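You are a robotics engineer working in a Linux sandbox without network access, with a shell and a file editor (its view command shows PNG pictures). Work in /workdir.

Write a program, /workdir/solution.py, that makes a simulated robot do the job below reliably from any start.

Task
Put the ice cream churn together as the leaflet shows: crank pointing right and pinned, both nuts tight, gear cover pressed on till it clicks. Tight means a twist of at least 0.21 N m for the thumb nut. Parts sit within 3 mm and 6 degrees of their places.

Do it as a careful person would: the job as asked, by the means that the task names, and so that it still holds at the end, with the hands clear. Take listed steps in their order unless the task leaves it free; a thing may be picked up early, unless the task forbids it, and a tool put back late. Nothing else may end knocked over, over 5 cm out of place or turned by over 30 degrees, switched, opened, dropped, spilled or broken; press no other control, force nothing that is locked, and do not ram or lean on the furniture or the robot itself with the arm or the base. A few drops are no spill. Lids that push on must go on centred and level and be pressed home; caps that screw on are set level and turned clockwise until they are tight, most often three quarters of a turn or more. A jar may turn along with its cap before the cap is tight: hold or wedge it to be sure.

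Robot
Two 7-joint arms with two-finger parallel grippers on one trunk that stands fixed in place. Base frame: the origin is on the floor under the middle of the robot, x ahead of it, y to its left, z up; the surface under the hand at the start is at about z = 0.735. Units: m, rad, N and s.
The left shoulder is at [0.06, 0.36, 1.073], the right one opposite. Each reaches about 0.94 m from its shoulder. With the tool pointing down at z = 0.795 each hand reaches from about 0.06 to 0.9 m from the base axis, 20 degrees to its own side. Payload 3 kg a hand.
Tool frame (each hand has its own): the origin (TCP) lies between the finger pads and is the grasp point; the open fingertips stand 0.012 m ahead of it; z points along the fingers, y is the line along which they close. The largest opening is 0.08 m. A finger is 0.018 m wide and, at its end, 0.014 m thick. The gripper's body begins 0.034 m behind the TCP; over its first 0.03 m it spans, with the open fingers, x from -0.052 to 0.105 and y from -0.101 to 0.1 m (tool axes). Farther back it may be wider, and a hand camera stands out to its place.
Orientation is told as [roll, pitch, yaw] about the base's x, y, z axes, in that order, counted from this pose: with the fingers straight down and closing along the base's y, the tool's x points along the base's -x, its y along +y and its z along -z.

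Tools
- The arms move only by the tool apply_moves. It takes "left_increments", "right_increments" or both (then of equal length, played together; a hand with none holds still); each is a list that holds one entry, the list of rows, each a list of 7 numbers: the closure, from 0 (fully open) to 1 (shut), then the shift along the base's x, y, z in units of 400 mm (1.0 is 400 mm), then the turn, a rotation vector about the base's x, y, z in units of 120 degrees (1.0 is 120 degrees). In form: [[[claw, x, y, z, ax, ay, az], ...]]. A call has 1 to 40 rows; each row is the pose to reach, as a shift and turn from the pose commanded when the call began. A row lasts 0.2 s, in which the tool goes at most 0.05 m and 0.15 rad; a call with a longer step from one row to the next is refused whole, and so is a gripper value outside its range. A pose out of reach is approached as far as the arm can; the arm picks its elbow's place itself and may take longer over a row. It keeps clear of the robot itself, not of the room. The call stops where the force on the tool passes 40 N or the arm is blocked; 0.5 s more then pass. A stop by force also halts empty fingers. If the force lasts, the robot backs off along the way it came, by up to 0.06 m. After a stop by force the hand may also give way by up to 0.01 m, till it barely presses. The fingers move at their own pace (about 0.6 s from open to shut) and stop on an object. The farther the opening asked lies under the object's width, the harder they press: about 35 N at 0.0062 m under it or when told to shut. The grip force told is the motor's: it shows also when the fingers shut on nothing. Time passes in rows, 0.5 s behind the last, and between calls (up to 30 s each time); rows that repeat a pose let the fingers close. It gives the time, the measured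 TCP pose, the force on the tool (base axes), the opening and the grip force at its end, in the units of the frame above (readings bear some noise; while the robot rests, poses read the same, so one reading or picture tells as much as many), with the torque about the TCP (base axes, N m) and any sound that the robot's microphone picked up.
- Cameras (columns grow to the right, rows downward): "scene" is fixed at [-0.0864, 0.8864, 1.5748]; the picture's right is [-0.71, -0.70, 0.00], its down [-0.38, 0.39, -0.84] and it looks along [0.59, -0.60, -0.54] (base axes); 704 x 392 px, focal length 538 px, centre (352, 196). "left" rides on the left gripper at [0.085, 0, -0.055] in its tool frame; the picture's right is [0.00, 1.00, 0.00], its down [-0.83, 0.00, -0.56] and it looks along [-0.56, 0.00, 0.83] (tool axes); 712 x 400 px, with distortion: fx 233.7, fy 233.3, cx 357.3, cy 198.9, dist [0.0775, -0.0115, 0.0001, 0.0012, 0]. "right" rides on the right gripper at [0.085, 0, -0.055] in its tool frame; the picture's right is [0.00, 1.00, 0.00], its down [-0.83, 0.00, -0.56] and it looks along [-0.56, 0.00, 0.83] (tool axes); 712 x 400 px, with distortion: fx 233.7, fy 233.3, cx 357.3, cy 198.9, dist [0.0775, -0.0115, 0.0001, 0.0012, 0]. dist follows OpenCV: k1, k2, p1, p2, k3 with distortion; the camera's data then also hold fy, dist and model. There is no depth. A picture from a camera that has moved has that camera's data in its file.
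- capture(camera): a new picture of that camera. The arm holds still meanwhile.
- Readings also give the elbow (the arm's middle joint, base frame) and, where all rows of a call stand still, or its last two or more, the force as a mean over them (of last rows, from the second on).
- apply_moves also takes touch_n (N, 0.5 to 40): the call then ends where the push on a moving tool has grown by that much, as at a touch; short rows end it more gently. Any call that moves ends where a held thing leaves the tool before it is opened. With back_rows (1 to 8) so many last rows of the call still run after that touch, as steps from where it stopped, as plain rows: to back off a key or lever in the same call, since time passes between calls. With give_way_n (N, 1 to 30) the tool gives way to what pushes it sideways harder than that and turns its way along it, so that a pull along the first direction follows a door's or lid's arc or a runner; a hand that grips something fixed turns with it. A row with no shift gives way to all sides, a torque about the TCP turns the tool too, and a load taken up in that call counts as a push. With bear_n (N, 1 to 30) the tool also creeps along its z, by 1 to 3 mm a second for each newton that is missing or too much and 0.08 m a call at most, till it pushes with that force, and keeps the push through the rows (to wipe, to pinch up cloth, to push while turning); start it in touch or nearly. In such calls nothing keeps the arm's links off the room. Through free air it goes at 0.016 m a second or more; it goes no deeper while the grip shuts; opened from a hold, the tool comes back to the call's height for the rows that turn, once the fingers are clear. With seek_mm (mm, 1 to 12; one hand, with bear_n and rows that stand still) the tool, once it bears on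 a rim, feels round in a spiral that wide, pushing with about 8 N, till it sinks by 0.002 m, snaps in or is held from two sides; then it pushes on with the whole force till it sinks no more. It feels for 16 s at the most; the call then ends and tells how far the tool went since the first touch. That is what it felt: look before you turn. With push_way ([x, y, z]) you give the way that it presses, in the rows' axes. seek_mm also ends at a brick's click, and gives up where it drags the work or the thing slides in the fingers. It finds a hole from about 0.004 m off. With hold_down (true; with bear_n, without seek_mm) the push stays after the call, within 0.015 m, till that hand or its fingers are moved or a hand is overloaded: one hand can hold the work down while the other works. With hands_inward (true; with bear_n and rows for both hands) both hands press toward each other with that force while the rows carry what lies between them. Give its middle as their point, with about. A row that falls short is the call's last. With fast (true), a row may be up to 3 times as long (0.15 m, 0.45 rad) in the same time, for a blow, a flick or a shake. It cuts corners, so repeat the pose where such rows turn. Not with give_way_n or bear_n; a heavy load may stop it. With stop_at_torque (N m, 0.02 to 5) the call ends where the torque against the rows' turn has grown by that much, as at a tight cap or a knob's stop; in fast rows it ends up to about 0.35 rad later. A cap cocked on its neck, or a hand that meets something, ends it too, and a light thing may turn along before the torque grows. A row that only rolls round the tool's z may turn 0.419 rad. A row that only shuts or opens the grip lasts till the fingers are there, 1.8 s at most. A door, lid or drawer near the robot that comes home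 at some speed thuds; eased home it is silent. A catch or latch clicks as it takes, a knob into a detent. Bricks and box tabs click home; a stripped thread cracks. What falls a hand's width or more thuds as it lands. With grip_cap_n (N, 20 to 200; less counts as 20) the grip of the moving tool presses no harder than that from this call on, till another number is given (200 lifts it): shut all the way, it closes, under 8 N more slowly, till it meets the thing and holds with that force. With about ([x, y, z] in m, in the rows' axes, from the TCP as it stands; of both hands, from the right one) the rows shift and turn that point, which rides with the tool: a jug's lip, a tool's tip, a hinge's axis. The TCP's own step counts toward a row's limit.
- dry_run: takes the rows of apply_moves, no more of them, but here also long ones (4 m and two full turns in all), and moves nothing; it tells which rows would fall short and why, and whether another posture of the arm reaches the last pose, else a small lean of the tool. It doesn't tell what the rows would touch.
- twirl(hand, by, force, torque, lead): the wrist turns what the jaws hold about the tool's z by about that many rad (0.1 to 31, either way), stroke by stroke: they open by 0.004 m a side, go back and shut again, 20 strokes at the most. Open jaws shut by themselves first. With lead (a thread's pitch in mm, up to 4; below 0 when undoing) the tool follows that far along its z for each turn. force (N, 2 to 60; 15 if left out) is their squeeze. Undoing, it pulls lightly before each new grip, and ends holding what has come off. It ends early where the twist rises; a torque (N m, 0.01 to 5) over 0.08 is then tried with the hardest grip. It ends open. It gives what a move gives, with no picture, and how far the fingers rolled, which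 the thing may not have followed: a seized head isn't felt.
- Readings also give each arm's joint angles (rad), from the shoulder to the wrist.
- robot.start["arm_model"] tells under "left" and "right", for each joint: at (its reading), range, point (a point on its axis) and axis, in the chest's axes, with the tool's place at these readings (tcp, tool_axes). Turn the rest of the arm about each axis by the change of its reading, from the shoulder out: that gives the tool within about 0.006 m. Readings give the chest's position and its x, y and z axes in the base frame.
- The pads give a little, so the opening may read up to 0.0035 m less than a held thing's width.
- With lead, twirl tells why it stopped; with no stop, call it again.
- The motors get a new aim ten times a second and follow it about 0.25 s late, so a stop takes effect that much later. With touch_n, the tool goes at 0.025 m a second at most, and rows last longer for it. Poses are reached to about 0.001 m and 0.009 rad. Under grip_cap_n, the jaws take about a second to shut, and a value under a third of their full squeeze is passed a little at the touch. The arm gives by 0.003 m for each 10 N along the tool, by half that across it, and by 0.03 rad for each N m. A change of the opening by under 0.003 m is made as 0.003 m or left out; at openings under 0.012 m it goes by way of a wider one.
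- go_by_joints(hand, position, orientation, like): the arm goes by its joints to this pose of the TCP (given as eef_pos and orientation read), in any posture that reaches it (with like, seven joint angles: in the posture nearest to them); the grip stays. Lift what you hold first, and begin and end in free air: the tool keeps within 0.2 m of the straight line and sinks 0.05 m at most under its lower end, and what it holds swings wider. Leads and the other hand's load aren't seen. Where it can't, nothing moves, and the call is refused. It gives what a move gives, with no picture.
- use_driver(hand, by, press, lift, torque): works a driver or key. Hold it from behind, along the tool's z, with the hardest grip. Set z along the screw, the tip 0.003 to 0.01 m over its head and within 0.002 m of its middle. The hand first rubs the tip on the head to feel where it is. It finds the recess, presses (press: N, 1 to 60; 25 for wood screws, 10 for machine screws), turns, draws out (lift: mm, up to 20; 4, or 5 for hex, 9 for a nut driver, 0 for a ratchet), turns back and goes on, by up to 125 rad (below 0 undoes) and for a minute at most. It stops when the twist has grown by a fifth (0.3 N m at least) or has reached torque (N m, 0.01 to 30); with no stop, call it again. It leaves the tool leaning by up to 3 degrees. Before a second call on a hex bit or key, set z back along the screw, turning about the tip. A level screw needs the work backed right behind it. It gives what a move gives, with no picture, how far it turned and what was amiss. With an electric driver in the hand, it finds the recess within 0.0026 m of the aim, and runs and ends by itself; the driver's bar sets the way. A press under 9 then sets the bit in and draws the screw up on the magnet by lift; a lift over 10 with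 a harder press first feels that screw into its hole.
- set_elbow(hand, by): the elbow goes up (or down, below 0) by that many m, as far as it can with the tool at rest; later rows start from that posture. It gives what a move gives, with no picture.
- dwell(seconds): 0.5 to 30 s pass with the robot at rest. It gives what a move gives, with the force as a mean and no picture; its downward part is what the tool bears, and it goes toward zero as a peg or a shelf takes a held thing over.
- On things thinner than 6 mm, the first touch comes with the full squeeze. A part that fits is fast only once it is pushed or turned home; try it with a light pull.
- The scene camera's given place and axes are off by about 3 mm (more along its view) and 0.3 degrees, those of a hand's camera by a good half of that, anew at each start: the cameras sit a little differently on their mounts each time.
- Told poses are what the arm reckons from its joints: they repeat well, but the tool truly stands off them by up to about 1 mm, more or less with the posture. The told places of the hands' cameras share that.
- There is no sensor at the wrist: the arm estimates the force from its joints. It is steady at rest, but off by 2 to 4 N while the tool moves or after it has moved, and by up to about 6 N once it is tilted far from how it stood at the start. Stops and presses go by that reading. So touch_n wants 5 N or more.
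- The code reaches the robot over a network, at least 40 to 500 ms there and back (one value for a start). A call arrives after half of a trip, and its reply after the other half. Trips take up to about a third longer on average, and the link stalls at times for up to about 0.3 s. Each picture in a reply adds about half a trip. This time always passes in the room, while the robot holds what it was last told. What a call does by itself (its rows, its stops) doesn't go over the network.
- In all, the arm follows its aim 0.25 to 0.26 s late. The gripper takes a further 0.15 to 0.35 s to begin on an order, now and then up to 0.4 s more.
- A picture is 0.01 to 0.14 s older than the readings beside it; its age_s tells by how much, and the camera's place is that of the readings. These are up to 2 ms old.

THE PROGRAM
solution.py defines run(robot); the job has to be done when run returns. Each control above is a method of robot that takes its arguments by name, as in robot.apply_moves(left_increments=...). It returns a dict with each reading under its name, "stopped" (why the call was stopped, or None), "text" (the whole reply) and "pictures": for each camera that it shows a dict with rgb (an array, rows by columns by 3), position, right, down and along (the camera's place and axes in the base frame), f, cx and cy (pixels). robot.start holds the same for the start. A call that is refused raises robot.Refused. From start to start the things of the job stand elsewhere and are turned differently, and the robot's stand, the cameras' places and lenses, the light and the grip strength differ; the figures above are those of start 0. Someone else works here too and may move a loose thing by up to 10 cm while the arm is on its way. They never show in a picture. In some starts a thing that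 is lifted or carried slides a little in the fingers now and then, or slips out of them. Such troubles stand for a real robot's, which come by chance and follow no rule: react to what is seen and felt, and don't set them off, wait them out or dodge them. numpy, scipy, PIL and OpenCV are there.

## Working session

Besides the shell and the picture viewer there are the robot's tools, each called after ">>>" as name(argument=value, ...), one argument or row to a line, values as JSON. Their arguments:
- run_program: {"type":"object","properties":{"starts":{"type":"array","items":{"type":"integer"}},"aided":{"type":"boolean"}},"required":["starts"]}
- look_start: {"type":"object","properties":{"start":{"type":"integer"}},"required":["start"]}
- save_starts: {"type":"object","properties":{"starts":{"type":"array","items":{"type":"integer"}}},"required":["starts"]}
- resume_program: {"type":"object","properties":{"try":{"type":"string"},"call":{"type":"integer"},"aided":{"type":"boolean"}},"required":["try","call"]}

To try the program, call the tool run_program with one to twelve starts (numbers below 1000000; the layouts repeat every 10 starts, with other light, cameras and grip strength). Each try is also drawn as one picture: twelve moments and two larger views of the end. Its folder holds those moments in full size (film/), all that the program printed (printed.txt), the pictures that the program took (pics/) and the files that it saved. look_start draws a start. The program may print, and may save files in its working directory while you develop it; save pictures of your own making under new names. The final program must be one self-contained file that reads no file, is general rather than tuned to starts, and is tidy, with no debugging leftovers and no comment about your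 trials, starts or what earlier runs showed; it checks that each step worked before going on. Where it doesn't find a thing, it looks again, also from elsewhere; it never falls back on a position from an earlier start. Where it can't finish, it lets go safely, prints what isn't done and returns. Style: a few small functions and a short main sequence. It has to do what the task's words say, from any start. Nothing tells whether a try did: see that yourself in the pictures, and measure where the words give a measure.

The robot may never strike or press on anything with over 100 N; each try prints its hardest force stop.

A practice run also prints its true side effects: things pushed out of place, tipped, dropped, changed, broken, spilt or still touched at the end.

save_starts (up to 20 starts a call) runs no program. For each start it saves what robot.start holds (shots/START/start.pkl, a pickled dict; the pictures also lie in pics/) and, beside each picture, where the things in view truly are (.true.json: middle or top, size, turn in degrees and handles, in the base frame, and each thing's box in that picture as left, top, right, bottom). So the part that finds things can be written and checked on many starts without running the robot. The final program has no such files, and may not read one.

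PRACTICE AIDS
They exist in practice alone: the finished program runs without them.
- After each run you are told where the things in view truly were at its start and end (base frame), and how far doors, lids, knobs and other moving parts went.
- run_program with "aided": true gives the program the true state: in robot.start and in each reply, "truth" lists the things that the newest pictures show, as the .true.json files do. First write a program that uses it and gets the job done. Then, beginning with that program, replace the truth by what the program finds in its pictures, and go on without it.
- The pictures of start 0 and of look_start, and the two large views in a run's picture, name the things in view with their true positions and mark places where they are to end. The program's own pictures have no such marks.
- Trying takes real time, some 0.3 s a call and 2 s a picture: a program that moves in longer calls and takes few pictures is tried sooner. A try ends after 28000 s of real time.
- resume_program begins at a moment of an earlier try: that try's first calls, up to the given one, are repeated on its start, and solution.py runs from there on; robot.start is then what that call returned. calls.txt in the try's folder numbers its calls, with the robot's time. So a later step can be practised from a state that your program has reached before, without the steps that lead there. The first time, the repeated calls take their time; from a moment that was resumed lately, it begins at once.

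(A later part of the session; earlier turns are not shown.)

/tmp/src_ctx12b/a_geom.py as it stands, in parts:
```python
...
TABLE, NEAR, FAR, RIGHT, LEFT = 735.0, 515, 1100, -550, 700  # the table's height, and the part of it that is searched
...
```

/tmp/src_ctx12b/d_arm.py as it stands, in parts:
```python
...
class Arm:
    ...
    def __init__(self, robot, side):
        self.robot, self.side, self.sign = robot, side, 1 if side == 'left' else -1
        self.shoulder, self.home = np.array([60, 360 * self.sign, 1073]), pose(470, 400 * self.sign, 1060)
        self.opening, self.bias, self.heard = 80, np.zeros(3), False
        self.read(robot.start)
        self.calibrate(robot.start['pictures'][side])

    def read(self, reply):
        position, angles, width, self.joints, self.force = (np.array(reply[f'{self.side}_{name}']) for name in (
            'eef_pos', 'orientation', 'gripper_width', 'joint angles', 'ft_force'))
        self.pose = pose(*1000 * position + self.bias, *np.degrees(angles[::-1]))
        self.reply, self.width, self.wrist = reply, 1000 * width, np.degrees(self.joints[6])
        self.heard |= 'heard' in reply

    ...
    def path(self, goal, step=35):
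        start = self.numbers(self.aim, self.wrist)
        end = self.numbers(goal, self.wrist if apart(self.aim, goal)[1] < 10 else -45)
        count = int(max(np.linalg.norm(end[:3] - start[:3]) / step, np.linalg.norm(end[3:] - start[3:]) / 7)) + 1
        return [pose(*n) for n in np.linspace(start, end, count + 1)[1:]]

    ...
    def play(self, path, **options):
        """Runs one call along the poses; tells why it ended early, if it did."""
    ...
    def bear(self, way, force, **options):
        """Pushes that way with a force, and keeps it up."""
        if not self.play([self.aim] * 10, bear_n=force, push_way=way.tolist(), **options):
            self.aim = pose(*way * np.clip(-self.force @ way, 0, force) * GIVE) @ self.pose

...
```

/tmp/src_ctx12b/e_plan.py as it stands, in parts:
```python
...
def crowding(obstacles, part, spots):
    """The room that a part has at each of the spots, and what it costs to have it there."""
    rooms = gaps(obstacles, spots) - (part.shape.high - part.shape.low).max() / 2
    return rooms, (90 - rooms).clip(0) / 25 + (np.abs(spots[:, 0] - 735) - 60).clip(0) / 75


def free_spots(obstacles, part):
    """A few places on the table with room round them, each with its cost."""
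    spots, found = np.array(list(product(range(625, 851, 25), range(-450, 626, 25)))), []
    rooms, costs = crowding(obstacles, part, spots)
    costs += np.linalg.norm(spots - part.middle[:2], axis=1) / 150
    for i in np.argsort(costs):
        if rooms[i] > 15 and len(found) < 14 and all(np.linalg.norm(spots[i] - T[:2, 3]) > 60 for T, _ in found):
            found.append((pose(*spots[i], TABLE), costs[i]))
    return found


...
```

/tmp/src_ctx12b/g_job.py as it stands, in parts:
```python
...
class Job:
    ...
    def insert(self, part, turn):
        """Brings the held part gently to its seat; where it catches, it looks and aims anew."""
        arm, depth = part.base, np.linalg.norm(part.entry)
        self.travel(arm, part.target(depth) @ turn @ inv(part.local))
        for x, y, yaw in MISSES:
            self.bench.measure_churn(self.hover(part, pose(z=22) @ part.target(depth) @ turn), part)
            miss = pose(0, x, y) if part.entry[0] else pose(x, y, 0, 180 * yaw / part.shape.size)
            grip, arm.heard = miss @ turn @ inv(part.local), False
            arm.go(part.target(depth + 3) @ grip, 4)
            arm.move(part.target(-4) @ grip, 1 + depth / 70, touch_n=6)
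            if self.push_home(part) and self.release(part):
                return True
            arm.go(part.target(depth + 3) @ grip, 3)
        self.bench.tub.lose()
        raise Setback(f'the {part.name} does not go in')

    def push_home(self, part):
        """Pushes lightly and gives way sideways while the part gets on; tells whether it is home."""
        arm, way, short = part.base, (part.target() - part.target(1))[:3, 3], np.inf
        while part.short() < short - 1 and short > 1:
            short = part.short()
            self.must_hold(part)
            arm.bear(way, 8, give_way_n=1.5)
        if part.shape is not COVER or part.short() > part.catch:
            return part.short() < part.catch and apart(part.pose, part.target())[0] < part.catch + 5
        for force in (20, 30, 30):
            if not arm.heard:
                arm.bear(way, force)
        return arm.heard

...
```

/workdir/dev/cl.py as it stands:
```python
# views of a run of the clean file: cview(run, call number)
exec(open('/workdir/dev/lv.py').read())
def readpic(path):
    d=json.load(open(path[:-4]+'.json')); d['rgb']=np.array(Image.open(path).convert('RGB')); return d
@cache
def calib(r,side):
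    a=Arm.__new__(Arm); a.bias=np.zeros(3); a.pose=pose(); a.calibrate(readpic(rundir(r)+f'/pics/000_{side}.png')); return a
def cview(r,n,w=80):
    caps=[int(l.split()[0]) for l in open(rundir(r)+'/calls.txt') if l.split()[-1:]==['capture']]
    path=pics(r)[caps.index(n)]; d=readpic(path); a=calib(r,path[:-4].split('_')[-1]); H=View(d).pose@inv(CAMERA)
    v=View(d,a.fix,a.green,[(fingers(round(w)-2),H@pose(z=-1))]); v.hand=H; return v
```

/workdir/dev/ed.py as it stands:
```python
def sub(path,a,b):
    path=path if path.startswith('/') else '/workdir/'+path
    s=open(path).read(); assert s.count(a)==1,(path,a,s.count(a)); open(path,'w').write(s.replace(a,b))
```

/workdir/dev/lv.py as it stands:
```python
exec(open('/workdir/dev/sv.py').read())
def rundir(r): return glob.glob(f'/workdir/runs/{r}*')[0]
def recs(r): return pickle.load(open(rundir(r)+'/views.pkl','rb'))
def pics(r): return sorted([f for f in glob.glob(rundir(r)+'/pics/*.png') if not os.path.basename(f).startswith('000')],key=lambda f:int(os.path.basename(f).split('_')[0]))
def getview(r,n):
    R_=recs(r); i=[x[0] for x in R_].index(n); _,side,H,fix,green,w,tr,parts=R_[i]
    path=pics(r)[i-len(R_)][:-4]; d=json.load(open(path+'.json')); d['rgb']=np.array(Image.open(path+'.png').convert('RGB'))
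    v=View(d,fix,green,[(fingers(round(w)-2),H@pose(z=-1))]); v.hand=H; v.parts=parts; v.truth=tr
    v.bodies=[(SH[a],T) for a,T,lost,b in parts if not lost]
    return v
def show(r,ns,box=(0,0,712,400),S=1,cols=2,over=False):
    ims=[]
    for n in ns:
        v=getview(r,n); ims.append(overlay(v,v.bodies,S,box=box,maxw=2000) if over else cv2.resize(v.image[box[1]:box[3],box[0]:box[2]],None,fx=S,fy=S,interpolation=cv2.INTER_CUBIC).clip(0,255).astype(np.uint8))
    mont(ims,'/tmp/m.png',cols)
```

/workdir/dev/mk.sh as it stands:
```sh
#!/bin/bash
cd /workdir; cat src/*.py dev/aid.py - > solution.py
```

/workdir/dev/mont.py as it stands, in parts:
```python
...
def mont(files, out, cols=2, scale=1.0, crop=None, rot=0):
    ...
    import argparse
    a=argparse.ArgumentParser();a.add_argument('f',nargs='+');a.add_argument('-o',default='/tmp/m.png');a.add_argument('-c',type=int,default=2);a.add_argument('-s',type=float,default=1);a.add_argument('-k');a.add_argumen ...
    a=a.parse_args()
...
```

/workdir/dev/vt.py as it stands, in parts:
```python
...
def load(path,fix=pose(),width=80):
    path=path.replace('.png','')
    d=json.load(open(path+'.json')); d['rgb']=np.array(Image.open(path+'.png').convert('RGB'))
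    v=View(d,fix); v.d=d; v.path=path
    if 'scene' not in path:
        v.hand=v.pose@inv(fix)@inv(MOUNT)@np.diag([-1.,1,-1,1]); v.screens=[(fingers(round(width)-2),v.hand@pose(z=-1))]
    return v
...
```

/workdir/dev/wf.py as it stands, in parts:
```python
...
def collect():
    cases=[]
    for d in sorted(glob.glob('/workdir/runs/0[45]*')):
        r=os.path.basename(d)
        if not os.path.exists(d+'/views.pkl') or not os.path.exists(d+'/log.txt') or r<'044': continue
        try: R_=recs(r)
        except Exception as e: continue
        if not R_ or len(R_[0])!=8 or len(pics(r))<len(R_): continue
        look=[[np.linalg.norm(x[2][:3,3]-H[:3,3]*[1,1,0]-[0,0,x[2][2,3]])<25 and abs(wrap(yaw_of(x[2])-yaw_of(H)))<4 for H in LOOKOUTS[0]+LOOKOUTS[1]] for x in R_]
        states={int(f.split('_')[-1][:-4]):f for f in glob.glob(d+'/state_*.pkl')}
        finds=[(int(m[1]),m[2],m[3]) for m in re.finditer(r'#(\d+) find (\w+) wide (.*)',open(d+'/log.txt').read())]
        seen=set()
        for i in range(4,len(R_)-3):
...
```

```bash
cd /workdir; for f in runs/*/log.txt; do awk -v f=$f '/===== cover/{on=1;s=""} /===== crank/{if(on)print f": "s; on=0} on&&/snap|BEAR|in cover|RECOVER|TOUCH|passed/{sub(/^#[0-9]+ +/,""); gsub(/ +/," "); s=s" | "$0}' $f; done | sed 's/runs\///; s/\/log.txt//' | sed -E 's/[rl] \([-0-9. ]+\) F/F/g' | cut -c1-330 | tail -45
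```

```text
023_start4:  | in cover (-0.1 -0.1 0.4 0.3 0.0 0.0) | F (-1.3 -0.3 19.5) w44.8 {'heard': 'snap'} | BEAR 20 moved (1.4 0.8 -3.7)
025_start0:  | in cover (0.2 -0.6 -0.6 0.1 -0.2 -0.1) | F (-5.7 -5.2 20.2) w45.1 {'heard': 'snap'} | BEAR 20 moved (0.4 0.7 -1.9)
025_start2:  | in cover (0.5 -0.4 -0.6 0.3 0.1 -0.2) | BEAR 20 moved (0.0 -0.1 0.0) | F (-11.4 -7.7 30.3) w44.9 {'heard': 'snap'} | BEAR 30 moved (-0.2 -0.1 -1.2)
032_start4:  | F (-1.4 0.1 -0.3) w44.8 TOUCH  | RECOVER left hand out of reach, approached as far as the arm can | F (1.5 1.0 1.6) w44.8 TOUCH  | RECOVER left hand out of reach, approached as far as the arm can | F (0.4 0.4 1.0) w44.8 TOUCH  | F (-0.3 1.7 0.4) w44.8 TOUCH  | F (-5.5 0.4 19.6) w44.8 {'heard': 'snap'} | in cover (
033_start1:  | F (-1.2 -1.4 3.8) w45.4 TOUCH  | F (-3.3 -4.2 18.6) w45.4 {'heard': 'snap'} | in cover (-0.3 0.6 1.2 -0.1 0.1 0.6)
033_start3:  | F (2.9 3.3 2.8) w45.0 TOUCH  | F (-3.1 0.7 19.9) w45.0 {'heard': 'snap'} | BEAR 20 moved (-0.2 0.9 -1.4) | in cover (-0.3 1.8 -1.2 -0.2 -0.5 0.7)
033_start5:  | F (3.3 4.8 -0.6) w45.2 TOUCH  | BEAR 8 moved (0.4 0.5 -1.9) | F (-2.8 -0.9 19.1) w45.2 {'heard': 'snap'} | in cover (-0.2 1.6 -0.8 -0.1 -0.1 0.2)
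038_start6:  | F (2.8 1.0 2.6) w45.3 TOUCH  | F (-3.9 -4.1 19.4) w45.3 {'heard': 'snap'} | in cover (2.0 -1.2 -1.2 -0.2 -0.7 -0.2)
038_start7:  | F (6.1 4.3 -2.3) w44.7 TOUCH {'heard': 'snap'} | in cover (1.9 -0.5 -1.0 0.0 0.0 -0.2)
038_start9:  | F (-1.9 -1.7 0.1) w45.4 TOUCH  | BEAR 8 moved (-0.5 -0.1 -1.6) | F (-4.7 -5.1 19.8) w45.4 {'heard': 'snap'} | in cover (-0.9 0.9 -0.2 0.3 -0.1 -0.2)
041_start12:  | F (0.4 1.4 1.7) w45.1 TOUCH  | RECOVER 32 is not a number from 1 to 30 | F (0.2 -0.5 0.2) w45.1 TOUCH  | F (-0.4 -0.5 1.6) w44.9 TOUCH  | F (-4.8 -1.7 19.1) w45.1 {'heard': 'snap'} | in cover (0.1 -1.1 -0.8 0.4 1.1 1.3)
041_start5:  | F (1.7 2.3 1.2) w45.2 TOUCH  | F (-3.1 0.4 20.0) w45.2 {'heard': 'snap'} | in cover (-0.2 0.7 0.6 -0.0 -0.1 0.1)
043_start20:  | F (0.9 -0.2 3.0) w45.4 TOUCH  | F (-3.5 -1.8 19.9) w45.4 {'heard': 'snap'} | in cover (-0.1 1.1 0.5 0.1 -0.2 0.6)
043_start21:  | F (0.7 -2.1 1.0) w45.0 TOUCH  | F (-3.9 -7.1 21.1) w45.0 {'heard': 'snap'} | in cover (0.1 -0.6 -0.8 -0.3 -0.6 -0.2)
043_start23:  | F (1.3 0.9 0.0) w45.3 TOUCH  | F (-5.5 -1.9 19.5) w45.3 {'heard': 'snap'} | BEAR 20 moved (-0.2 0.5 -2.4) | in cover (0.9 -1.6 -0.7 0.0 -0.4 -0.4)
043_start24:  | F (-1.6 1.6 1.5) w45.2 TOUCH  | F (-6.7 -2.3 19.0) w45.2 {'heard': 'snap'} | BEAR 20 moved (0.3 0.1 -1.8) | in cover (0.4 0.4 -1.6 -0.2 -0.7 0.1)
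043_start26:  | F (-0.3 -0.5 1.7) w45.2 TOUCH  | BEAR 8 moved (1.6 0.9 -2.8) | F (-3.9 -2.9 19.9) w45.2 {'heard': 'snap'} | in cover (-0.7 1.5 -1.2 0.5 -0.6 -0.6)
043_start27:  | F (-3.3 -1.4 19.7) w44.8 {'heard': 'snap'} | BEAR 20 moved (0.8 0.6 -1.3) | in cover (-0.1 2.5 -1.6 0.2 -0.3 0.2)
047_start50:  | F (0.3 0.0 1.6) w44.8 TOUCH  | F (-3.9 -3.9 19.7) w44.8 {'heard': 'snap'} | in cover (0.4 -1.0 1.3 0.1 -0.2 -0.5)
047_start51:  | F (-0.2 1.0 0.7) w45.0 TOUCH  | F (-5.1 -1.6 19.5) w44.9 {'heard': 'snap'} | BEAR 20 moved (0.4 0.0 -1.6) | in cover (0.5 -0.9 -0.0 0.1 -0.1 -0.5)
047_start55:  | F (-2.5 0.1 2.5) w45.1 TOUCH  | F (-12.3 -6.5 29.1) w45.1 {'heard': 'snap'} | in cover (0.3 -0.6 0.5 -0.2 -0.6 -0.6)
047_start56:  | F (0.9 0.9 1.0) w45.2 TOUCH  | BEAR 8 moved (0.8 0.4 -2.4) | F (-4.7 -5.8 20.1) w45.2 {'heard': 'snap'} | in cover (-1.4 -2.1 -1.1 0.2 0.5 -0.4)
047_start58:  | F (-0.5 1.9 2.8) w45.2 TOUCH  | F (-4.7 -1.2 19.4) w45.2 {'heard': 'snap'} | in cover (-0.6 -1.1 -1.3 0.2 0.3 -0.5)
047_start59:  | F (-0.2 -0.2 1.7) w45.0 TOUCH  | F (-2.8 -2.5 20.5) w45.0 {'heard': 'snap'} | BEAR 20 moved (0.3 -0.1 -1.5) | in cover (-1.4 0.9 0.1 0.0 0.7 0.4)
049_start60:  | F (-0.5 0.0 2.5) w44.8 TOUCH  | F (-9.3 -6.3 29.2) w44.8 {'heard': 'snap'} | in cover (2.3 -0.7 -0.5 -0.1 -0.5 -0.1)
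049_start61:  | RECOVER staged 5 | F (1.8 0.2 1.0) w45.1 TOUCH  | F (2.9 -0.6 1.6) w44.7 TOUCH  | BEAR 20 moved (1.1 1.2 -2.0) | F (4.6 1.8 22.2) w44.9 {'heard': 'snap'} | BEAR 30 moved (0.4 0.2 -5.2) | in cover (2.6 -0.0 -2.7 0.3 -1.2 -0.1)
049_start65:  | F (0.3 -0.8 -0.8) w45.2 TOUCH  | F (-7.2 -6.1 19.4) w45.2 {'heard': 'snap'} | in cover (0.4 -0.1 1.0 0.2 -0.4 -0.1)
049_start69:  | RECOVER staged 8 | RECOVER stopped in row 5 (right hand): the held thing left the tool; the commanded pose is now the measured one | F (-1.6 0.0 0.3) w45.2 TOUCH  | BEAR 8 moved (-0.2 -0.6 -1.5) | F (-4.2 -2.2 19.8) w45.2 {'heard': 'snap'} | in cover (0.6 -1.1 1.4 -0.4 0.4 0.0)
051_start71:  | F (0.2 0.1 1.5) w44.9 TOUCH  | F (-5.0 -3.0 20.3) w44.9 {'heard': 'snap'} | BEAR 20 moved (0.9 0.3 -1.5) | in cover (0.9 -1.6 -0.9 -0.1 -0.3 -0.4)
051_start72:  | F (-0.5 1.2 -0.3) w45.3 TOUCH  | F (-4.6 -2.7 18.9) w45.3 {'heard': 'snap'} | BEAR 20 moved (-0.1 -0.2 -1.8) | in cover (-0.7 0.5 0.3 0.1 0.8 0.3)
051_start73:  | F (-4.2 -3.9 19.9) w45.1 {'heard': 'snap'} | in cover (1.0 -0.4 -2.2 -0.1 -0.5 0.2)
051_start74:  | F (0.1 0.1 0.9) w44.8 TOUCH  | BEAR 8 moved (1.0 0.6 -2.4) | F (-6.3 -4.5 29.9) w44.8 {'heard': 'snap'} | in cover (2.8 -0.2 -1.3 -0.2 -0.1 0.1)
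051_start75:  | RECOVER staged 7 | F (1.2 0.0 0.2) w45.2 TOUCH  | F (-3.2 2.2 18.5) w45.2 {'heard': 'snap'} | in cover (0.3 0.6 0.4 0.2 -0.9 0.2)
051_start76:  | F (0.5 -0.5 0.5) w44.9 TOUCH  | F (-6.2 -5.4 20.6) w44.9 {'heard': 'snap'} | in cover (-0.1 -0.3 1.6 0.3 -0.1 0.3)
053_start85:  | RECOVER staged 10 | F (-2.0 -1.8 0.8) w45.3 TOUCH  | F (-6.4 1.9 19.3) w45.3 {'heard': 'snap'} | BEAR 20 moved (-0.3 -0.2 -2.0) | in cover (-0.3 0.0 -1.2 -0.2 -0.3 -0.3)
053_start87:  | F (-1.0 -4.4 19.6) w45.1 {'heard': 'snap'} | BEAR 20 moved (0.6 0.3 -1.4) | in cover (-0.1 1.7 -1.5 -0.1 -0.1 0.4)
053_start88:  | F (-1.8 -0.4 2.9) w45.0 TOUCH  | F (-6.9 -4.0 19.3) w45.0 {'heard': 'snap'} | in cover (-0.7 -0.5 -1.5 0.4 -0.3 0.5)
053_start89:  | F (1.0 -3.4 -0.1) w45.1 TOUCH  | BEAR 8 moved (0.4 0.7 -1.8) | F (-5.3 -8.3 30.0) w45.1 {'heard': 'snap'} | in cover (0.5 0.0 0.7 -0.1 -0.9 0.8)
```

```bash
cd /workdir; python3 - <<'EOF'
import sys; sys.path.insert(0,'dev')
from ed import sub
sub('src/d_arm.py', "self.opening, self.bias, self.heard = 80, np.zeros(3), False", "self.opening, self.bias, self.clicked = 80, np.zeros(3), False")
sub('src/d_arm.py', "self.heard |= 'heard' in reply", "self.clicked |= any(sound in reply.get('heard', '') for sound in ('snap', 'click'))")
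sub('src/d_arm.py', """        if not self.play([self.aim] * 10, bear_n=force, push_way=way.tolist(), **options):
            self.aim""", """        if self.play([self.aim] * 10, bear_n=force, push_way=way.tolist(), **options):
            self.clicked = False  # the arm backs off after a stop, which may undo a catch
        else:
            self.aim""")
sub('src/g_job.py', "grip, arm.heard = ", "grip, arm.clicked = ")
sub('src/g_job.py', """        for force in (20, 30, 30):
            if not arm.heard:
                arm.bear(way, force)
        return arm.heard""", """        for force in (20, 30, 30, 30):
            if not arm.clicked:
                arm.bear(way, force)
        return arm.clicked""")
EOF
grep -n heard src/*.py dev/aid.py; sed -n 135,200p runs/056_start112/calls.txt | tr '\n' ';'; python3 - <<'EOF'
exec(open('/workdir/dev/cl.py').read())
r='056_start112'
caps=[int(l.split()[0]) for l in open(rundir(r)+'/calls.txt') if l.split()[-1:]==['capture']]
P=pics(r)
for n,p in zip(caps,P):
    if 120<n<200: print(n,os.path.basename(p),np.round(json.load(open(p[:-4]+'.json'))['position'],3))
EOF
```

```text
src/d_arm.py:33:        self.clicked |= any(sound in reply.get('heard', '') for sound in ('snap', 'click'))
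135 314.9 s apply_moves;136 318.0 s apply_moves;137 318.2 s capture;138 319.7 s apply_moves;139 321.9 s apply_moves;140 322.1 s capture;141 323.6 s apply_moves;142 325.5 s apply_moves;143 327.3 s apply_moves;144 329.0 s apply_moves;145 331.0 s apply_moves;146 333.4 s apply_moves;147 334.4 s apply_moves;148 334.5 s capture;149 336.6 s apply_moves;150 343.5 s apply_moves;151 346.1 s apply_moves;152 347.2 s apply_moves;153 348.9 s apply_moves;154 350.4 s apply_moves;155 350.6 s capture;156 356.1 s apply_moves;157 359.6 s apply_moves;158 359.8 s capture;159 361.9 s apply_moves;160 363.2 s apply_moves;161 363.4 s capture;162 365.0 s apply_moves;163 366.9 s apply_moves;164 368.2 s apply_moves;165 369.9 s apply_moves;166 371.8 s apply_moves;167 374.4 s apply_moves;168 375.5 s apply_moves;169 375.7 s capture;170 377.9 s apply_moves;171 383.2 s apply_moves;172 388.8 s apply_moves;173 391.5 s apply_moves;174 392.4 s apply_moves;175 394.0 s apply_moves;176 395.5 s apply_moves;177 395.6 s capture;178 397.3 s apply_moves;179 401.2 s apply_moves;180 401.4 s capture;181 402.9 s apply_moves;182 404.3 s apply_moves;183 404.5 s capture;184 406.1 s apply_moves;185 408.0 s apply_moves;186 409.3 s apply_moves;187 411.0 s apply_moves;188 412.9 s apply_moves;189 414.1 s apply_moves;190 415.0 s apply_moves;191 416.3 s apply_moves;192 417.4 s apply_moves;193 419.5 s apply_moves;194 419.7 s capture;195 422.9 s apply_moves;196 423.0 s capture;197 425.1 s apply_moves;198 427.9 s apply_moves;199 431.6 s apply_moves;200 431.8 s capture;125 153_left.png [0.7 0.7 1. ]
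129 157_left.png [0.6 0.6 1. ]
133 161_left.png [0.7 0.5 1. ]
137 166_left.png [0.7 0.4 1. ]
140 169_left.png [0.7 0.4 0.9]
148 178_left.png [0.6 0.1 1. ]
155 186_left.png [0.6 0.1 0.9]
158 189_left.png [0.6 0.4 1. ]
161 192_left.png [0.6 0.4 0.9]
169 201_left.png [0.7 0.1 1. ]
177 210_left.png [0.7 0.1 0.9]
180 213_left.png [0.7 0.6 1. ]
183 216_left.png [0.7 0.6 0.9]
194 228_left.png [0.5 0.4 1.1]
196 230_left.png [0.7 0.3 1.1]
```

```bash
cd /workdir; python3 - <<'EOF'
exec(open('/workdir/dev/cl.py').read())
np.set_printoptions(precision=3)
r='056_start112'
caps=[int(l.split()[0]) for l in open(rundir(r)+'/calls.txt') if l.split()[-1:]==['capture']]
P=pics(r); ims=[]
for n,p in zip(caps,P):
    if 95<n<197: print(n,os.path.basename(p),np.round(json.load(open(p[:-4]+'.json'))['position'],3))
for n in (caps[caps.index(125)-2],caps[caps.index(125)-1],129,180,183,194):
    ims.append(np.array(Image.open(P[caps.index(n)]).convert('RGB')))
mont(ims,'/tmp/m.png',2)
EOF
```

```text
96 119_left.png [0.633 0.083 1.039]
104 129_left.png [0.632 0.083 0.95 ]
107 133_left.png [0.686 0.408 0.989]
110 136_left.png [0.687 0.408 0.934]
125 153_left.png [0.71  0.727 0.954]
129 157_left.png [0.641 0.624 0.955]
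133 161_left.png [0.714 0.521 0.954]
137 166_left.png [0.744 0.37  0.99 ]
140 169_left.png [0.745 0.37  0.854]
148 178_left.png [0.649 0.125 0.981]
155 186_left.png [0.649 0.126 0.949]
158 189_left.png [0.604 0.406 0.99 ]
161 192_left.png [0.604 0.406 0.934]
169 201_left.png [0.7   0.084 1.035]
177 210_left.png [0.7   0.084 0.938]
180 213_left.png [0.685 0.588 0.99 ]
183 216_left.png [0.686 0.588 0.934]
194 228_left.png [0.514 0.401 1.09 ]
196 230_left.png [0.705 0.281 1.09 ]
```

View /tmp/m.png

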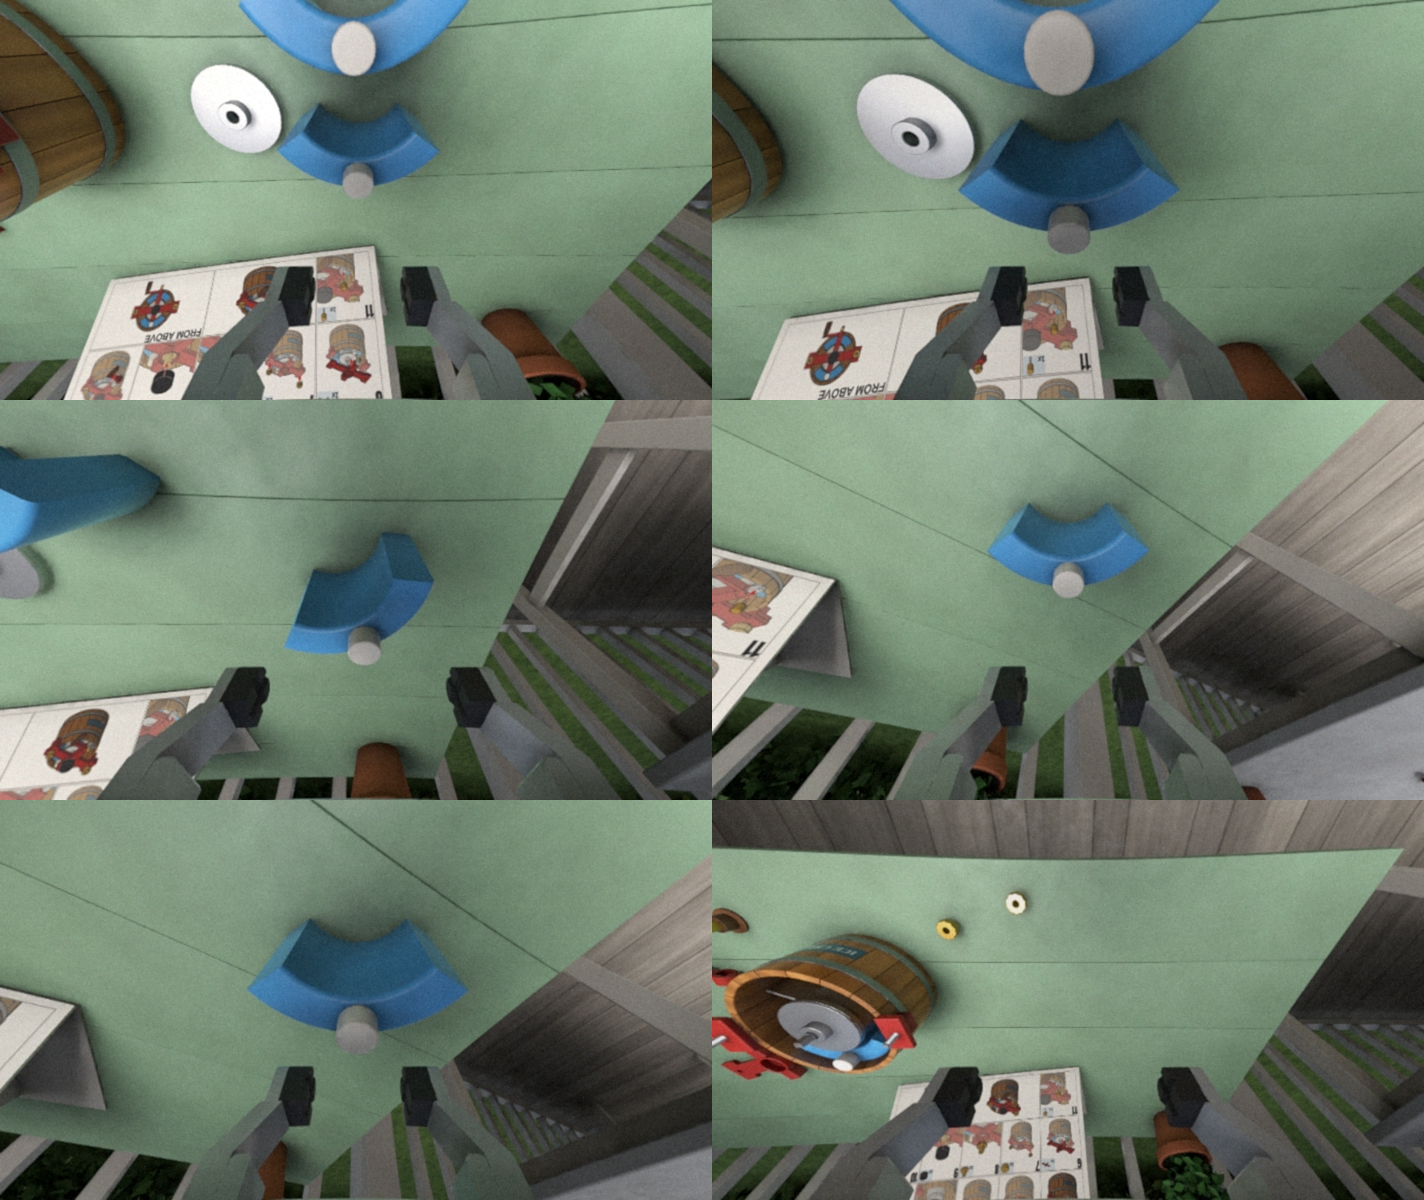

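```bash
cd /workdir; python3 - <<'EOF'
import sys; sys.path.insert(0,'dev')
from ed import sub
sub('src/e_plan.py', """    return rooms, (90 - rooms).clip(0) / 25 + (np.abs(spots[:, 0] - 735) - 60).clip(0) / 75
""", """    x, y = spots.T
    margins = np.min([x - NEAR, y - RIGHT, LEFT - y], axis=0)  # near the table's edge it might fall off
    return rooms, (90 - rooms).clip(0) / 25 + (220 - margins).clip(0) / 30 + (x - 795).clip(0) / 75
""")
sub('src/e_plan.py', "range(625, 851, 25), range(-450, 626, 25)", "range(625, 851, 25), range(-450, 601, 25)")
EOF
python3 - <<'EOF'
exec(open('/workdir/dev/cl.py').read())
np.set_printoptions(precision=3)
r='056_start114'
L=[l.split() for l in open(rundir(r)+'/calls.txt')]
caps=[int(l[0]) for l in L if l[-1:]==['capture']]
P=pics(r); ims=[]
for n,p in zip(caps,P):
    if 165<n<420: print(n,L[n-1][1],os.path.basename(p),np.round(json.load(open(p[:-4]+'.json'))['position'],3),end=' | ')
EOF
```

```text
167 373.4 197_right.png [ 0.755 -0.135  0.819] | 175 386.8 206_right.png [0.587 0.084 0.95 ] | 182 400.6 214_right.png [0.586 0.084 0.952] | 188 414.5 220_right.png [0.586 0.085 0.952] | 196 431.7 229_right.png [0.586 0.084 0.952] | 203 445.1 237_right.png [0.585 0.084 0.954] | 209 459.4 243_right.png [0.586 0.084 0.953] | 215 473.4 250_right.png [0.586 0.085 0.954] | 221 483.8 256_right.png [0.586 0.085 0.952] | 227 494.4 262_right.png [0.586 0.084 0.954] | 235 511.0 271_right.png [0.586 0.085 0.954] | 251 545.0 288_right.png [ 0.765 -0.097  0.868] | 255 551.9 293_right.png [ 0.769 -0.223  0.866] | 259 559.0 297_right.png [ 0.866 -0.273  0.873] | 263 567.4 301_left.png [0.515 0.4   1.055] | 265 570.8 303_left.png [0.705 0.28  1.057] | 268 577.6 306_right.png [ 0.514 -0.06   1.054] | 270 580.2 309_right.png [ 0.705 -0.2    1.055] | 273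 609.6 312_right.png [ 0.743 -0.04   0.937] | 277 615.7 317_right.png [ 0.756 -0.164  0.92 ] | 281 621.9 321_right.png [ 0.856 -0.206  0.881] | 293 655.2 334_right.png [ 0.703 -0.1    0.866] | 297 662.2 338_right.png [ 0.702 -0.227  0.865] | 301 669.0 342_right.png [ 0.821 -0.27   0.865] | 305 678.4 346_left.png [0.516 0.4   1.055] | 307 681.5 349_left.png [0.704 0.28  1.055] | 310 688.8 352_right.png [ 0.516 -0.06   1.055] | 312 691.5 354_right.png [ 0.705 -0.2    1.055] | 315 699.7 357_right.png [ 0.742 -0.041  0.937] | 319 705.5 361_right.png [ 0.758 -0.164  0.92 ] | 323 711.5 365_right.png [ 0.855 -0.206  0.882] | 334 744.4 377_right.png [ 0.753 -0.127  0.859] | 338 751.2 381_right.png [ 0.749 -0.251  0.866] | 342 758.3 386_right.png [ 0.865 -0.3    0.866] | 347 772.6 391_left.png [0.64  0.085 0.968] | 356 786.1 400_left.png [0.724 0.171 0.969] | 365 802.5 410_right.png [ 0.756 -0.151  0.99 ] | 368 806.6 413_right.png [ 0.751 -0.148  0.83 ] | 376 820.4 421_right.png [0.592 0.085 0.96 ] | 383 834.2 428_right.png [0.591 0.082 0.961] | 389 848.5 435_right.png [0.591 0.084 0.962] | 396 861.8 442_right.png [0.59  0.082 0.961] | 403 875.2 449_right.png [0.59  0.082 0.963] | 409 889.2 456_right.png [0.59  0.083 0.961] | 416 903.7 463_right.png [0.59  0.084 0.948] | 
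```

```bash
cd /workdir; python3 - <<'EOF'
exec(open('/workdir/dev/cl.py').read())
np.set_printoptions(precision=3)
r='056_start114'
L=[l.split() for l in open(rundir(r)+'/calls.txt')]
caps=[int(l[0]) for l in L if l[-1:]==['capture']]
P=pics(r); ims=[]
print([n for n in caps if 135<n<440])
for n in (175,203,235,255,277,297,347,376):
    ims.append(np.array(Image.open(P[caps.index(n)]).convert('RGB')))
mont(ims,'/tmp/m.png',2)
print(' '.join('%s:%.1f%s'%(l[0],float(l[1])-float(p[1]),'c' if l[-1]=='capture' else '') for p,l in zip(L,L[1:]) if 140<int(l[0])<440))
EOF
```

```text
[141, 146, 155, 164, 167, 175, 182, 188, 196, 203, 209, 215, 221, 227, 235, 251, 255, 259, 263, 265, 268, 270, 273, 277, 281, 293, 297, 301, 305, 307, 310, 312, 315, 319, 323, 334, 338, 342, 347, 356, 365, 368, 376, 383, 389, 396, 403, 409, 416, 420, 423, 431, 439]
141:0.2c 142:5.6 143:3.3 144:3.3 145:0.9 146:0.2c 147:2.9 148:1.3 149:0.9 150:1.3 151:1.5 152:0.8 153:3.4 154:0.9 155:0.2c 156:2.9 157:1.5 158:0.9 159:1.3 160:1.5 161:0.9 162:3.3 163:4.3 164:0.2c 165:2.5 166:2.3 167:0.2c 168:1.5 169:1.9 170:1.3 171:1.8 172:1.9 173:3.2 174:1.6 175:0.2c 176:2.3 177:2.5 178:2.8 179:2.7 180:2.1 181:1.1 182:0.3c 183:2.3 184:4.9 185:2.7 186:2.5 187:1.2 188:0.3c 189:2.3 190:3.4 191:2.7 192:2.7 193:2.7 194:1.9 195:1.3 196:0.2c 197:2.3 198:2.7 199:2.7 200:2.7 201:1.7 202:1.1 203:0.2c 204:2.5 205:5.1 206:2.7 207:2.7 208:1.1 209:0.2c 210:2.3 211:5.2 212:2.7 213:2.5 214:1.1 215:0.2c 216:2.4 217:2.5 218:2.7 219:1.5 220:1.1 221:0.2c 222:2.3 223:2.7 224:2.8 225:1.5 226:1.0 227:0.3c 228:2.6 229:2.5 230:2.7 231:2.7 232:2.7 233:2.1 234:1.1 235:0.2c 236:2.3 237:2.4 238:2.7 239:1.5 240:0.9 241:1.0 242:2.6 243:1.9 244:8.1 245:0.8 246:1.9 247:1.5 248:1.9 249:1.9 250:2.4 251:0.2c 252:1.7 253:2.9 254:2.1 255:0.2c 256:1.9 257:2.9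 258:2.1 259:0.2c 260:2.5 261:4.0 262:1.7 263:0.2c 264:3.2 265:0.2c 266:3.7 267:2.9 268:0.2c 269:2.4 270:0.2c 271:28.1 272:1.1 273:0.2c 274:1.4 275:3.0 276:1.5 277:0.2c 278:1.2 279:2.9 280:1.9 281:0.2c 282:7.2 283:3.0 284:2.5 285:3.1 286:2.7 287:1.1 288:1.5 289:2.0 290:4.0 291:3.7 292:2.3 293:0.2c 294:1.8 295:2.7 296:2.3 297:0.2c 298:1.8 299:2.7 300:2.1 301:0.2c 302:2.7 303:4.0 304:2.5 305:0.2c 306:2.9 307:0.2c 308:4.2 309:2.9 310:0.2c 311:2.4 312:0.3c 313:6.8 314:1.2 315:0.2c 316:1.2 317:2.9 318:1.5 319:0.2c 320:1.2 321:2.7 322:1.9 323:0.2c 324:7.2 325:3.2 326:2.5 327:3.2 328:2.7 329:5.3 330:1.5 331:2.0 332:2.9 333:2.1 334:0.3c 335:1.8 336:2.7 337:2.1 338:0.2c 339:1.8 340:3.0 341:2.1 342:0.2c 343:4.5 344:3.9 345:4.1 346:1.6 347:0.2c 348:3.0 349:1.3 350:1.0 351:1.3 352:1.5 353:0.9 354:3.4 355:0.9 356:0.2c 357:2.9 358:1.3 359:0.9 360:1.3 361:1.6 362:0.9 363:3.3 364:4.0 365:0.2c 366:1.6 367:2.3 368:0.2c 369:1.8 370:1.9 371:1.3 372:1.7 373:2.0 374:3.2 375:1.7 376:0.2c 377:2.3 378:2.2 379:2.6 380:2.7 381:2.7 382:1.1 383:0.2c 384:2.3 385:5.1 386:2.9 387:2.5 388:1.2 389:0.3c 390:2.3 391:2.3 392:2.7 393:2.7 394:1.9 395:1.1 396:0.3c 397:2.2 398:2.6 399:2.7 400:2.7 401:1.9 402:1.1 403:0.2c 404:2.3 405:5.2 406:2.7 407:2.6 408:1.0 409:0.2c 410:2.4 411:5.3 412:2.8 413:0.9 414:1.3 415:1.5 416:0.3c 417:3.1 418:3.9 419:2.9 420:0.2c 421:2.0 422:2.5 423:0.2c 424:1.5 425:2.0 426:1.8 427:1.7 428:2.0 429:1.5 430:0.9 431:0.2c 432:2.1 433:2.4 434:2.7 435:2.7 436:1.1 437:1.7 438:1.4 439:0.3c
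```

View /tmp/m.png

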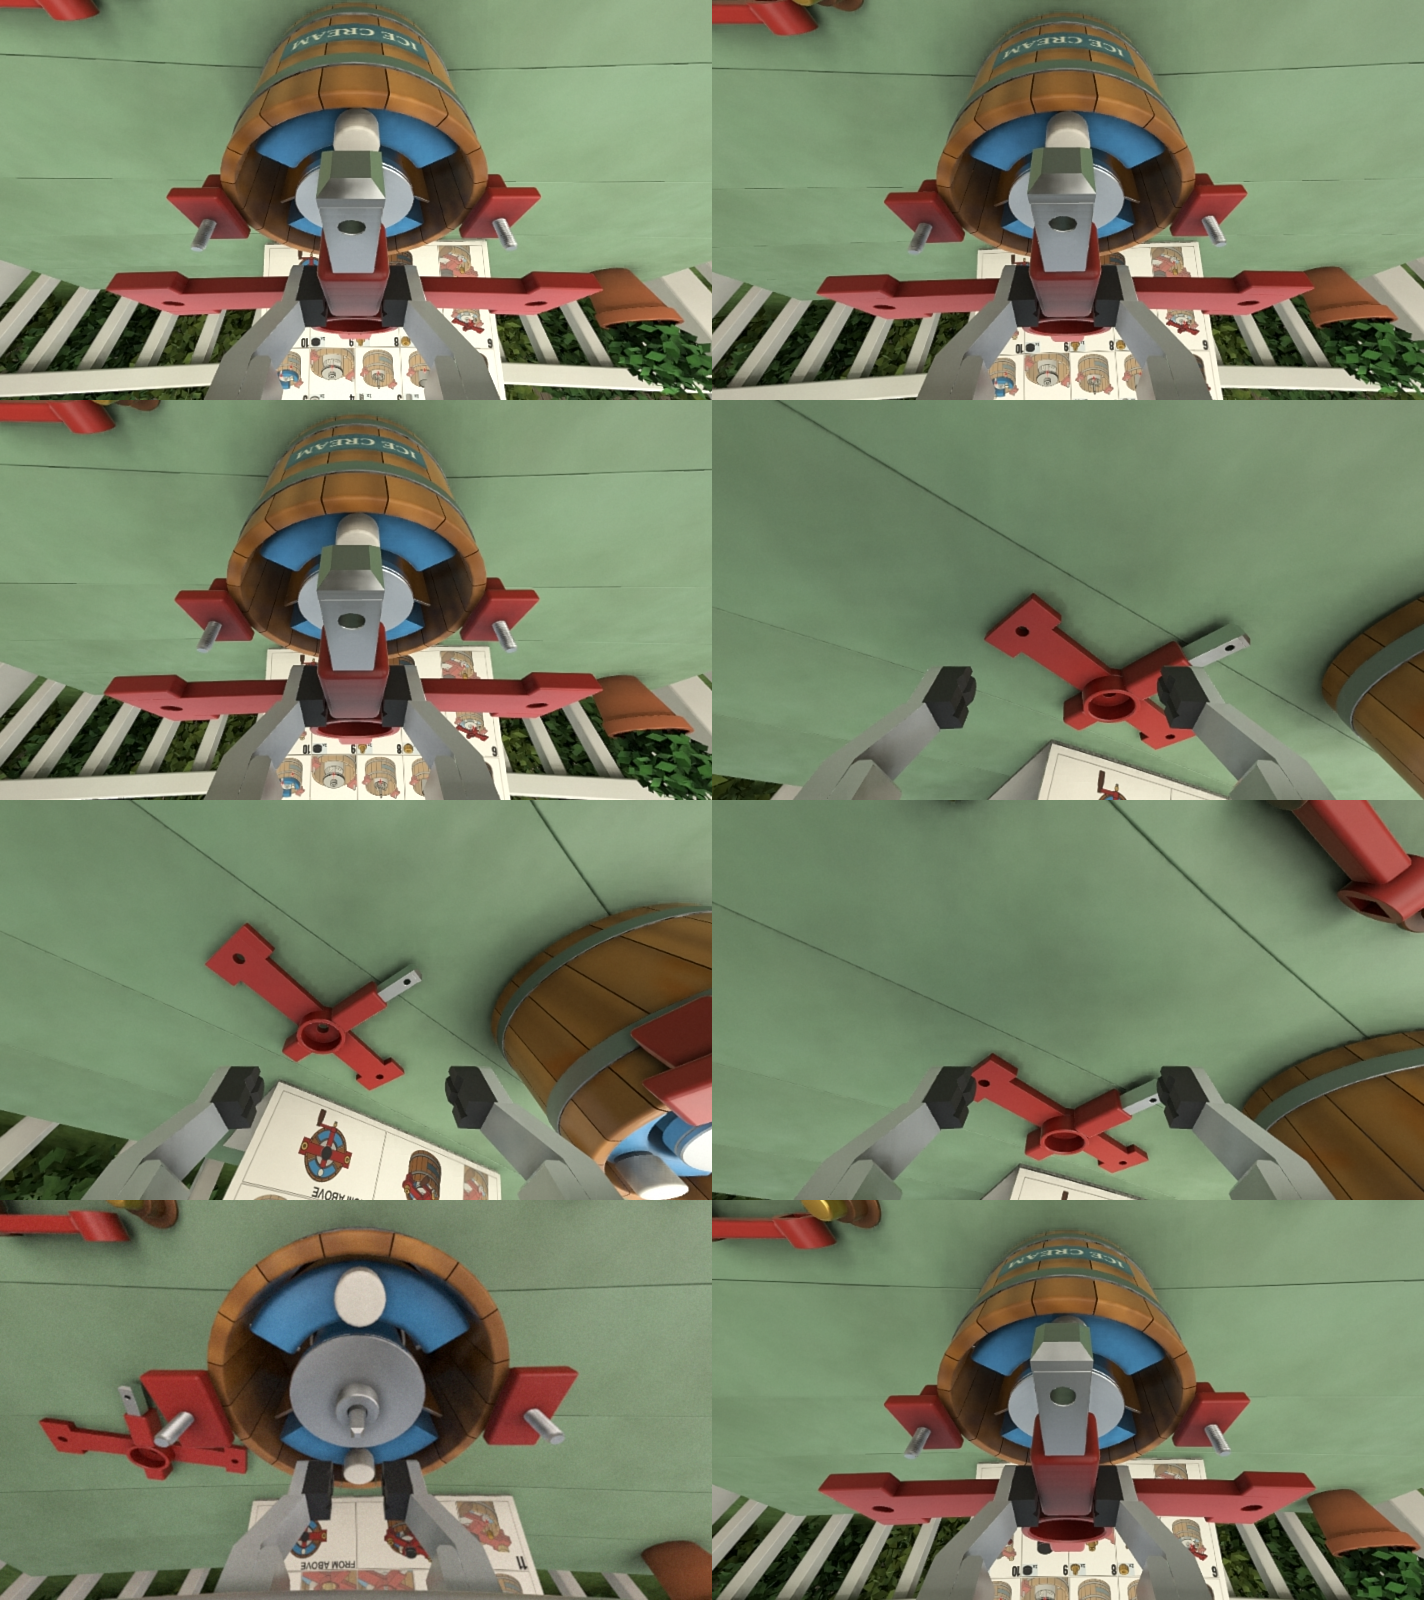

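```bash
cd /workdir; bash dev/mk.sh </dev/null
```

```text
(no output)
```

>>> run_program(
  starts=[112,114],
  aided=true,
)

```text
start 112: the program ran to its end; ended at 1553 s after 581 calls; force stops 0; side effects: none; picture: runs/062_start112/film.png
truly, at the start (base frame, m): churn tub middle [0.826, 0.109, 0.809], turned -95.0 degrees; cream can middle [0.848, 0.301, 0.784], turned -90.0 degrees; churn dasher middle [0.842, 0.451, 0.799], turned -92.0 degrees; can lid middle [0.745, 0.285, 0.746], turned -90.0 degrees; freezer pack middle [0.762, 0.405, 0.79], turned -92.0 degrees; freezer pack middle [0.68, 0.405, 0.79], turned -91.0 degrees; gear frame middle [0.872, -0.189, 0.745], turned -72.0 degrees; drive gear middle [0.716, -0.272, 0.748], turned -94.0 degrees; churn crank middle [0.677, -0.15, 0.747], turned -107.0 degrees; crank pin middle [0.625, -0.065, 0.753], turned -90.0 degrees; thumb nut middle [0.589, 0.329, 0.744], turned -111.0 degrees; thumb nut middle [0.642, 0.127, 0.744], turned -63.0 degrees; gear cover middle [0.641, -0.278, 0.747], turned -60.0 degrees
truly, at the end (base frame, m): churn tub middle [0.724, 0.083, 0.809], turned -90.0 degrees; cream can middle [0.725, 0.083, 0.798], turned -131.0 degrees; can lid middle [0.725, 0.083, 0.851], turned -29.0 degrees; freezer pack middle [0.674, 0.082, 0.804], turned 91.0 degrees; freezer pack middle [0.775, 0.082, 0.804], turned -89.0 degrees; gear frame middle [0.692, 0.083, 0.873], turned -90.0 degrees; churn crank middle [0.622, 0.047, 0.873], turned -90.0 degrees; crank pin middle [0.627, 0.083, 0.88], turned -111.0 degrees; thumb nut middle [0.725, -0.014, 0.88], turned -152.0 degrees; thumb nut middle [0.724, 0.18, 0.88], turned -105.0 degrees;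 gear cover middle [0.724, 0.083, 0.892], turned -46.0 degrees
can: the can has slipped
gear: the gear does not lie as planned
crank: stopped in row 5 (right hand): the held thing left the tool; the commanded pose is now the measured one

start 114: the program ran to its end; ended at 1125 s after 410 calls; force stops 0; side effects: none; picture: runs/062_start114/film.png
truly, at the start (base frame, m): churn tub middle [0.759, 0.11, 0.809], turned -93.0 degrees; cream can middle [0.874, 0.291, 0.784], turned -111.0 degrees; churn dasher middle [0.864, 0.406, 0.799], turned -97.0 degrees; can lid middle [0.723, 0.325, 0.746], turned -97.0 degrees; freezer pack middle [0.745, 0.451, 0.79], turned -94.0 degrees; freezer pack middle [0.641, 0.463, 0.79], turned -65.0 degrees; gear frame middle [0.86, -0.161, 0.745], turned -103.0 degrees; drive gear middle [0.706, -0.281, 0.748], turned -108.0 degrees; churn crank middle [0.621, -0.136, 0.747], turned -88.0 degrees; crank pin middle [0.625, -0.065, 0.753], turned -90.0 degrees; thumb nut middle [0.603, 0.309, 0.744], turned -89.0 degrees; thumb nut middle [0.602, 0.237, 0.744], turned -81.0 degrees; gear cover middle [0.62, -0.256, 0.747], turned -70.0 degrees
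truly, at the end (base frame, m): churn tub middle [0.725, 0.085, 0.809], turned -89.0 degrees; cream can middle [0.725, 0.084, 0.798], turned -122.0 degrees; churn dasher middle [0.725, 0.085, 0.817], turned -89.0 degrees; can lid middle [0.725, 0.085, 0.851], turned 168.0 degrees; freezer pack middle [0.675, 0.084, 0.804], turned 90.0 degrees; freezer pack middle [0.775, 0.084, 0.804], turned -90.0 degrees; gear frame middle [0.694, 0.083, 0.873], turned -89.0 degrees; drive gear middle [0.726, 0.085, 0.884], turned -89.0 degrees; churn crank middle [0.624, 0.047, 0.873], turned -89.0 degrees; crank pin middle [0.628, 0.082, 0.88], turned -102.0 degrees; thumb nut middle [0.724, 0.182, 0.88], turned -122.0 degrees; thumb nut middle [0.727, -0.012, 0.88], turned -125.0 degrees; gear cover middle [0.725, 0.084, 0.892], turned -51.0 degrees
```

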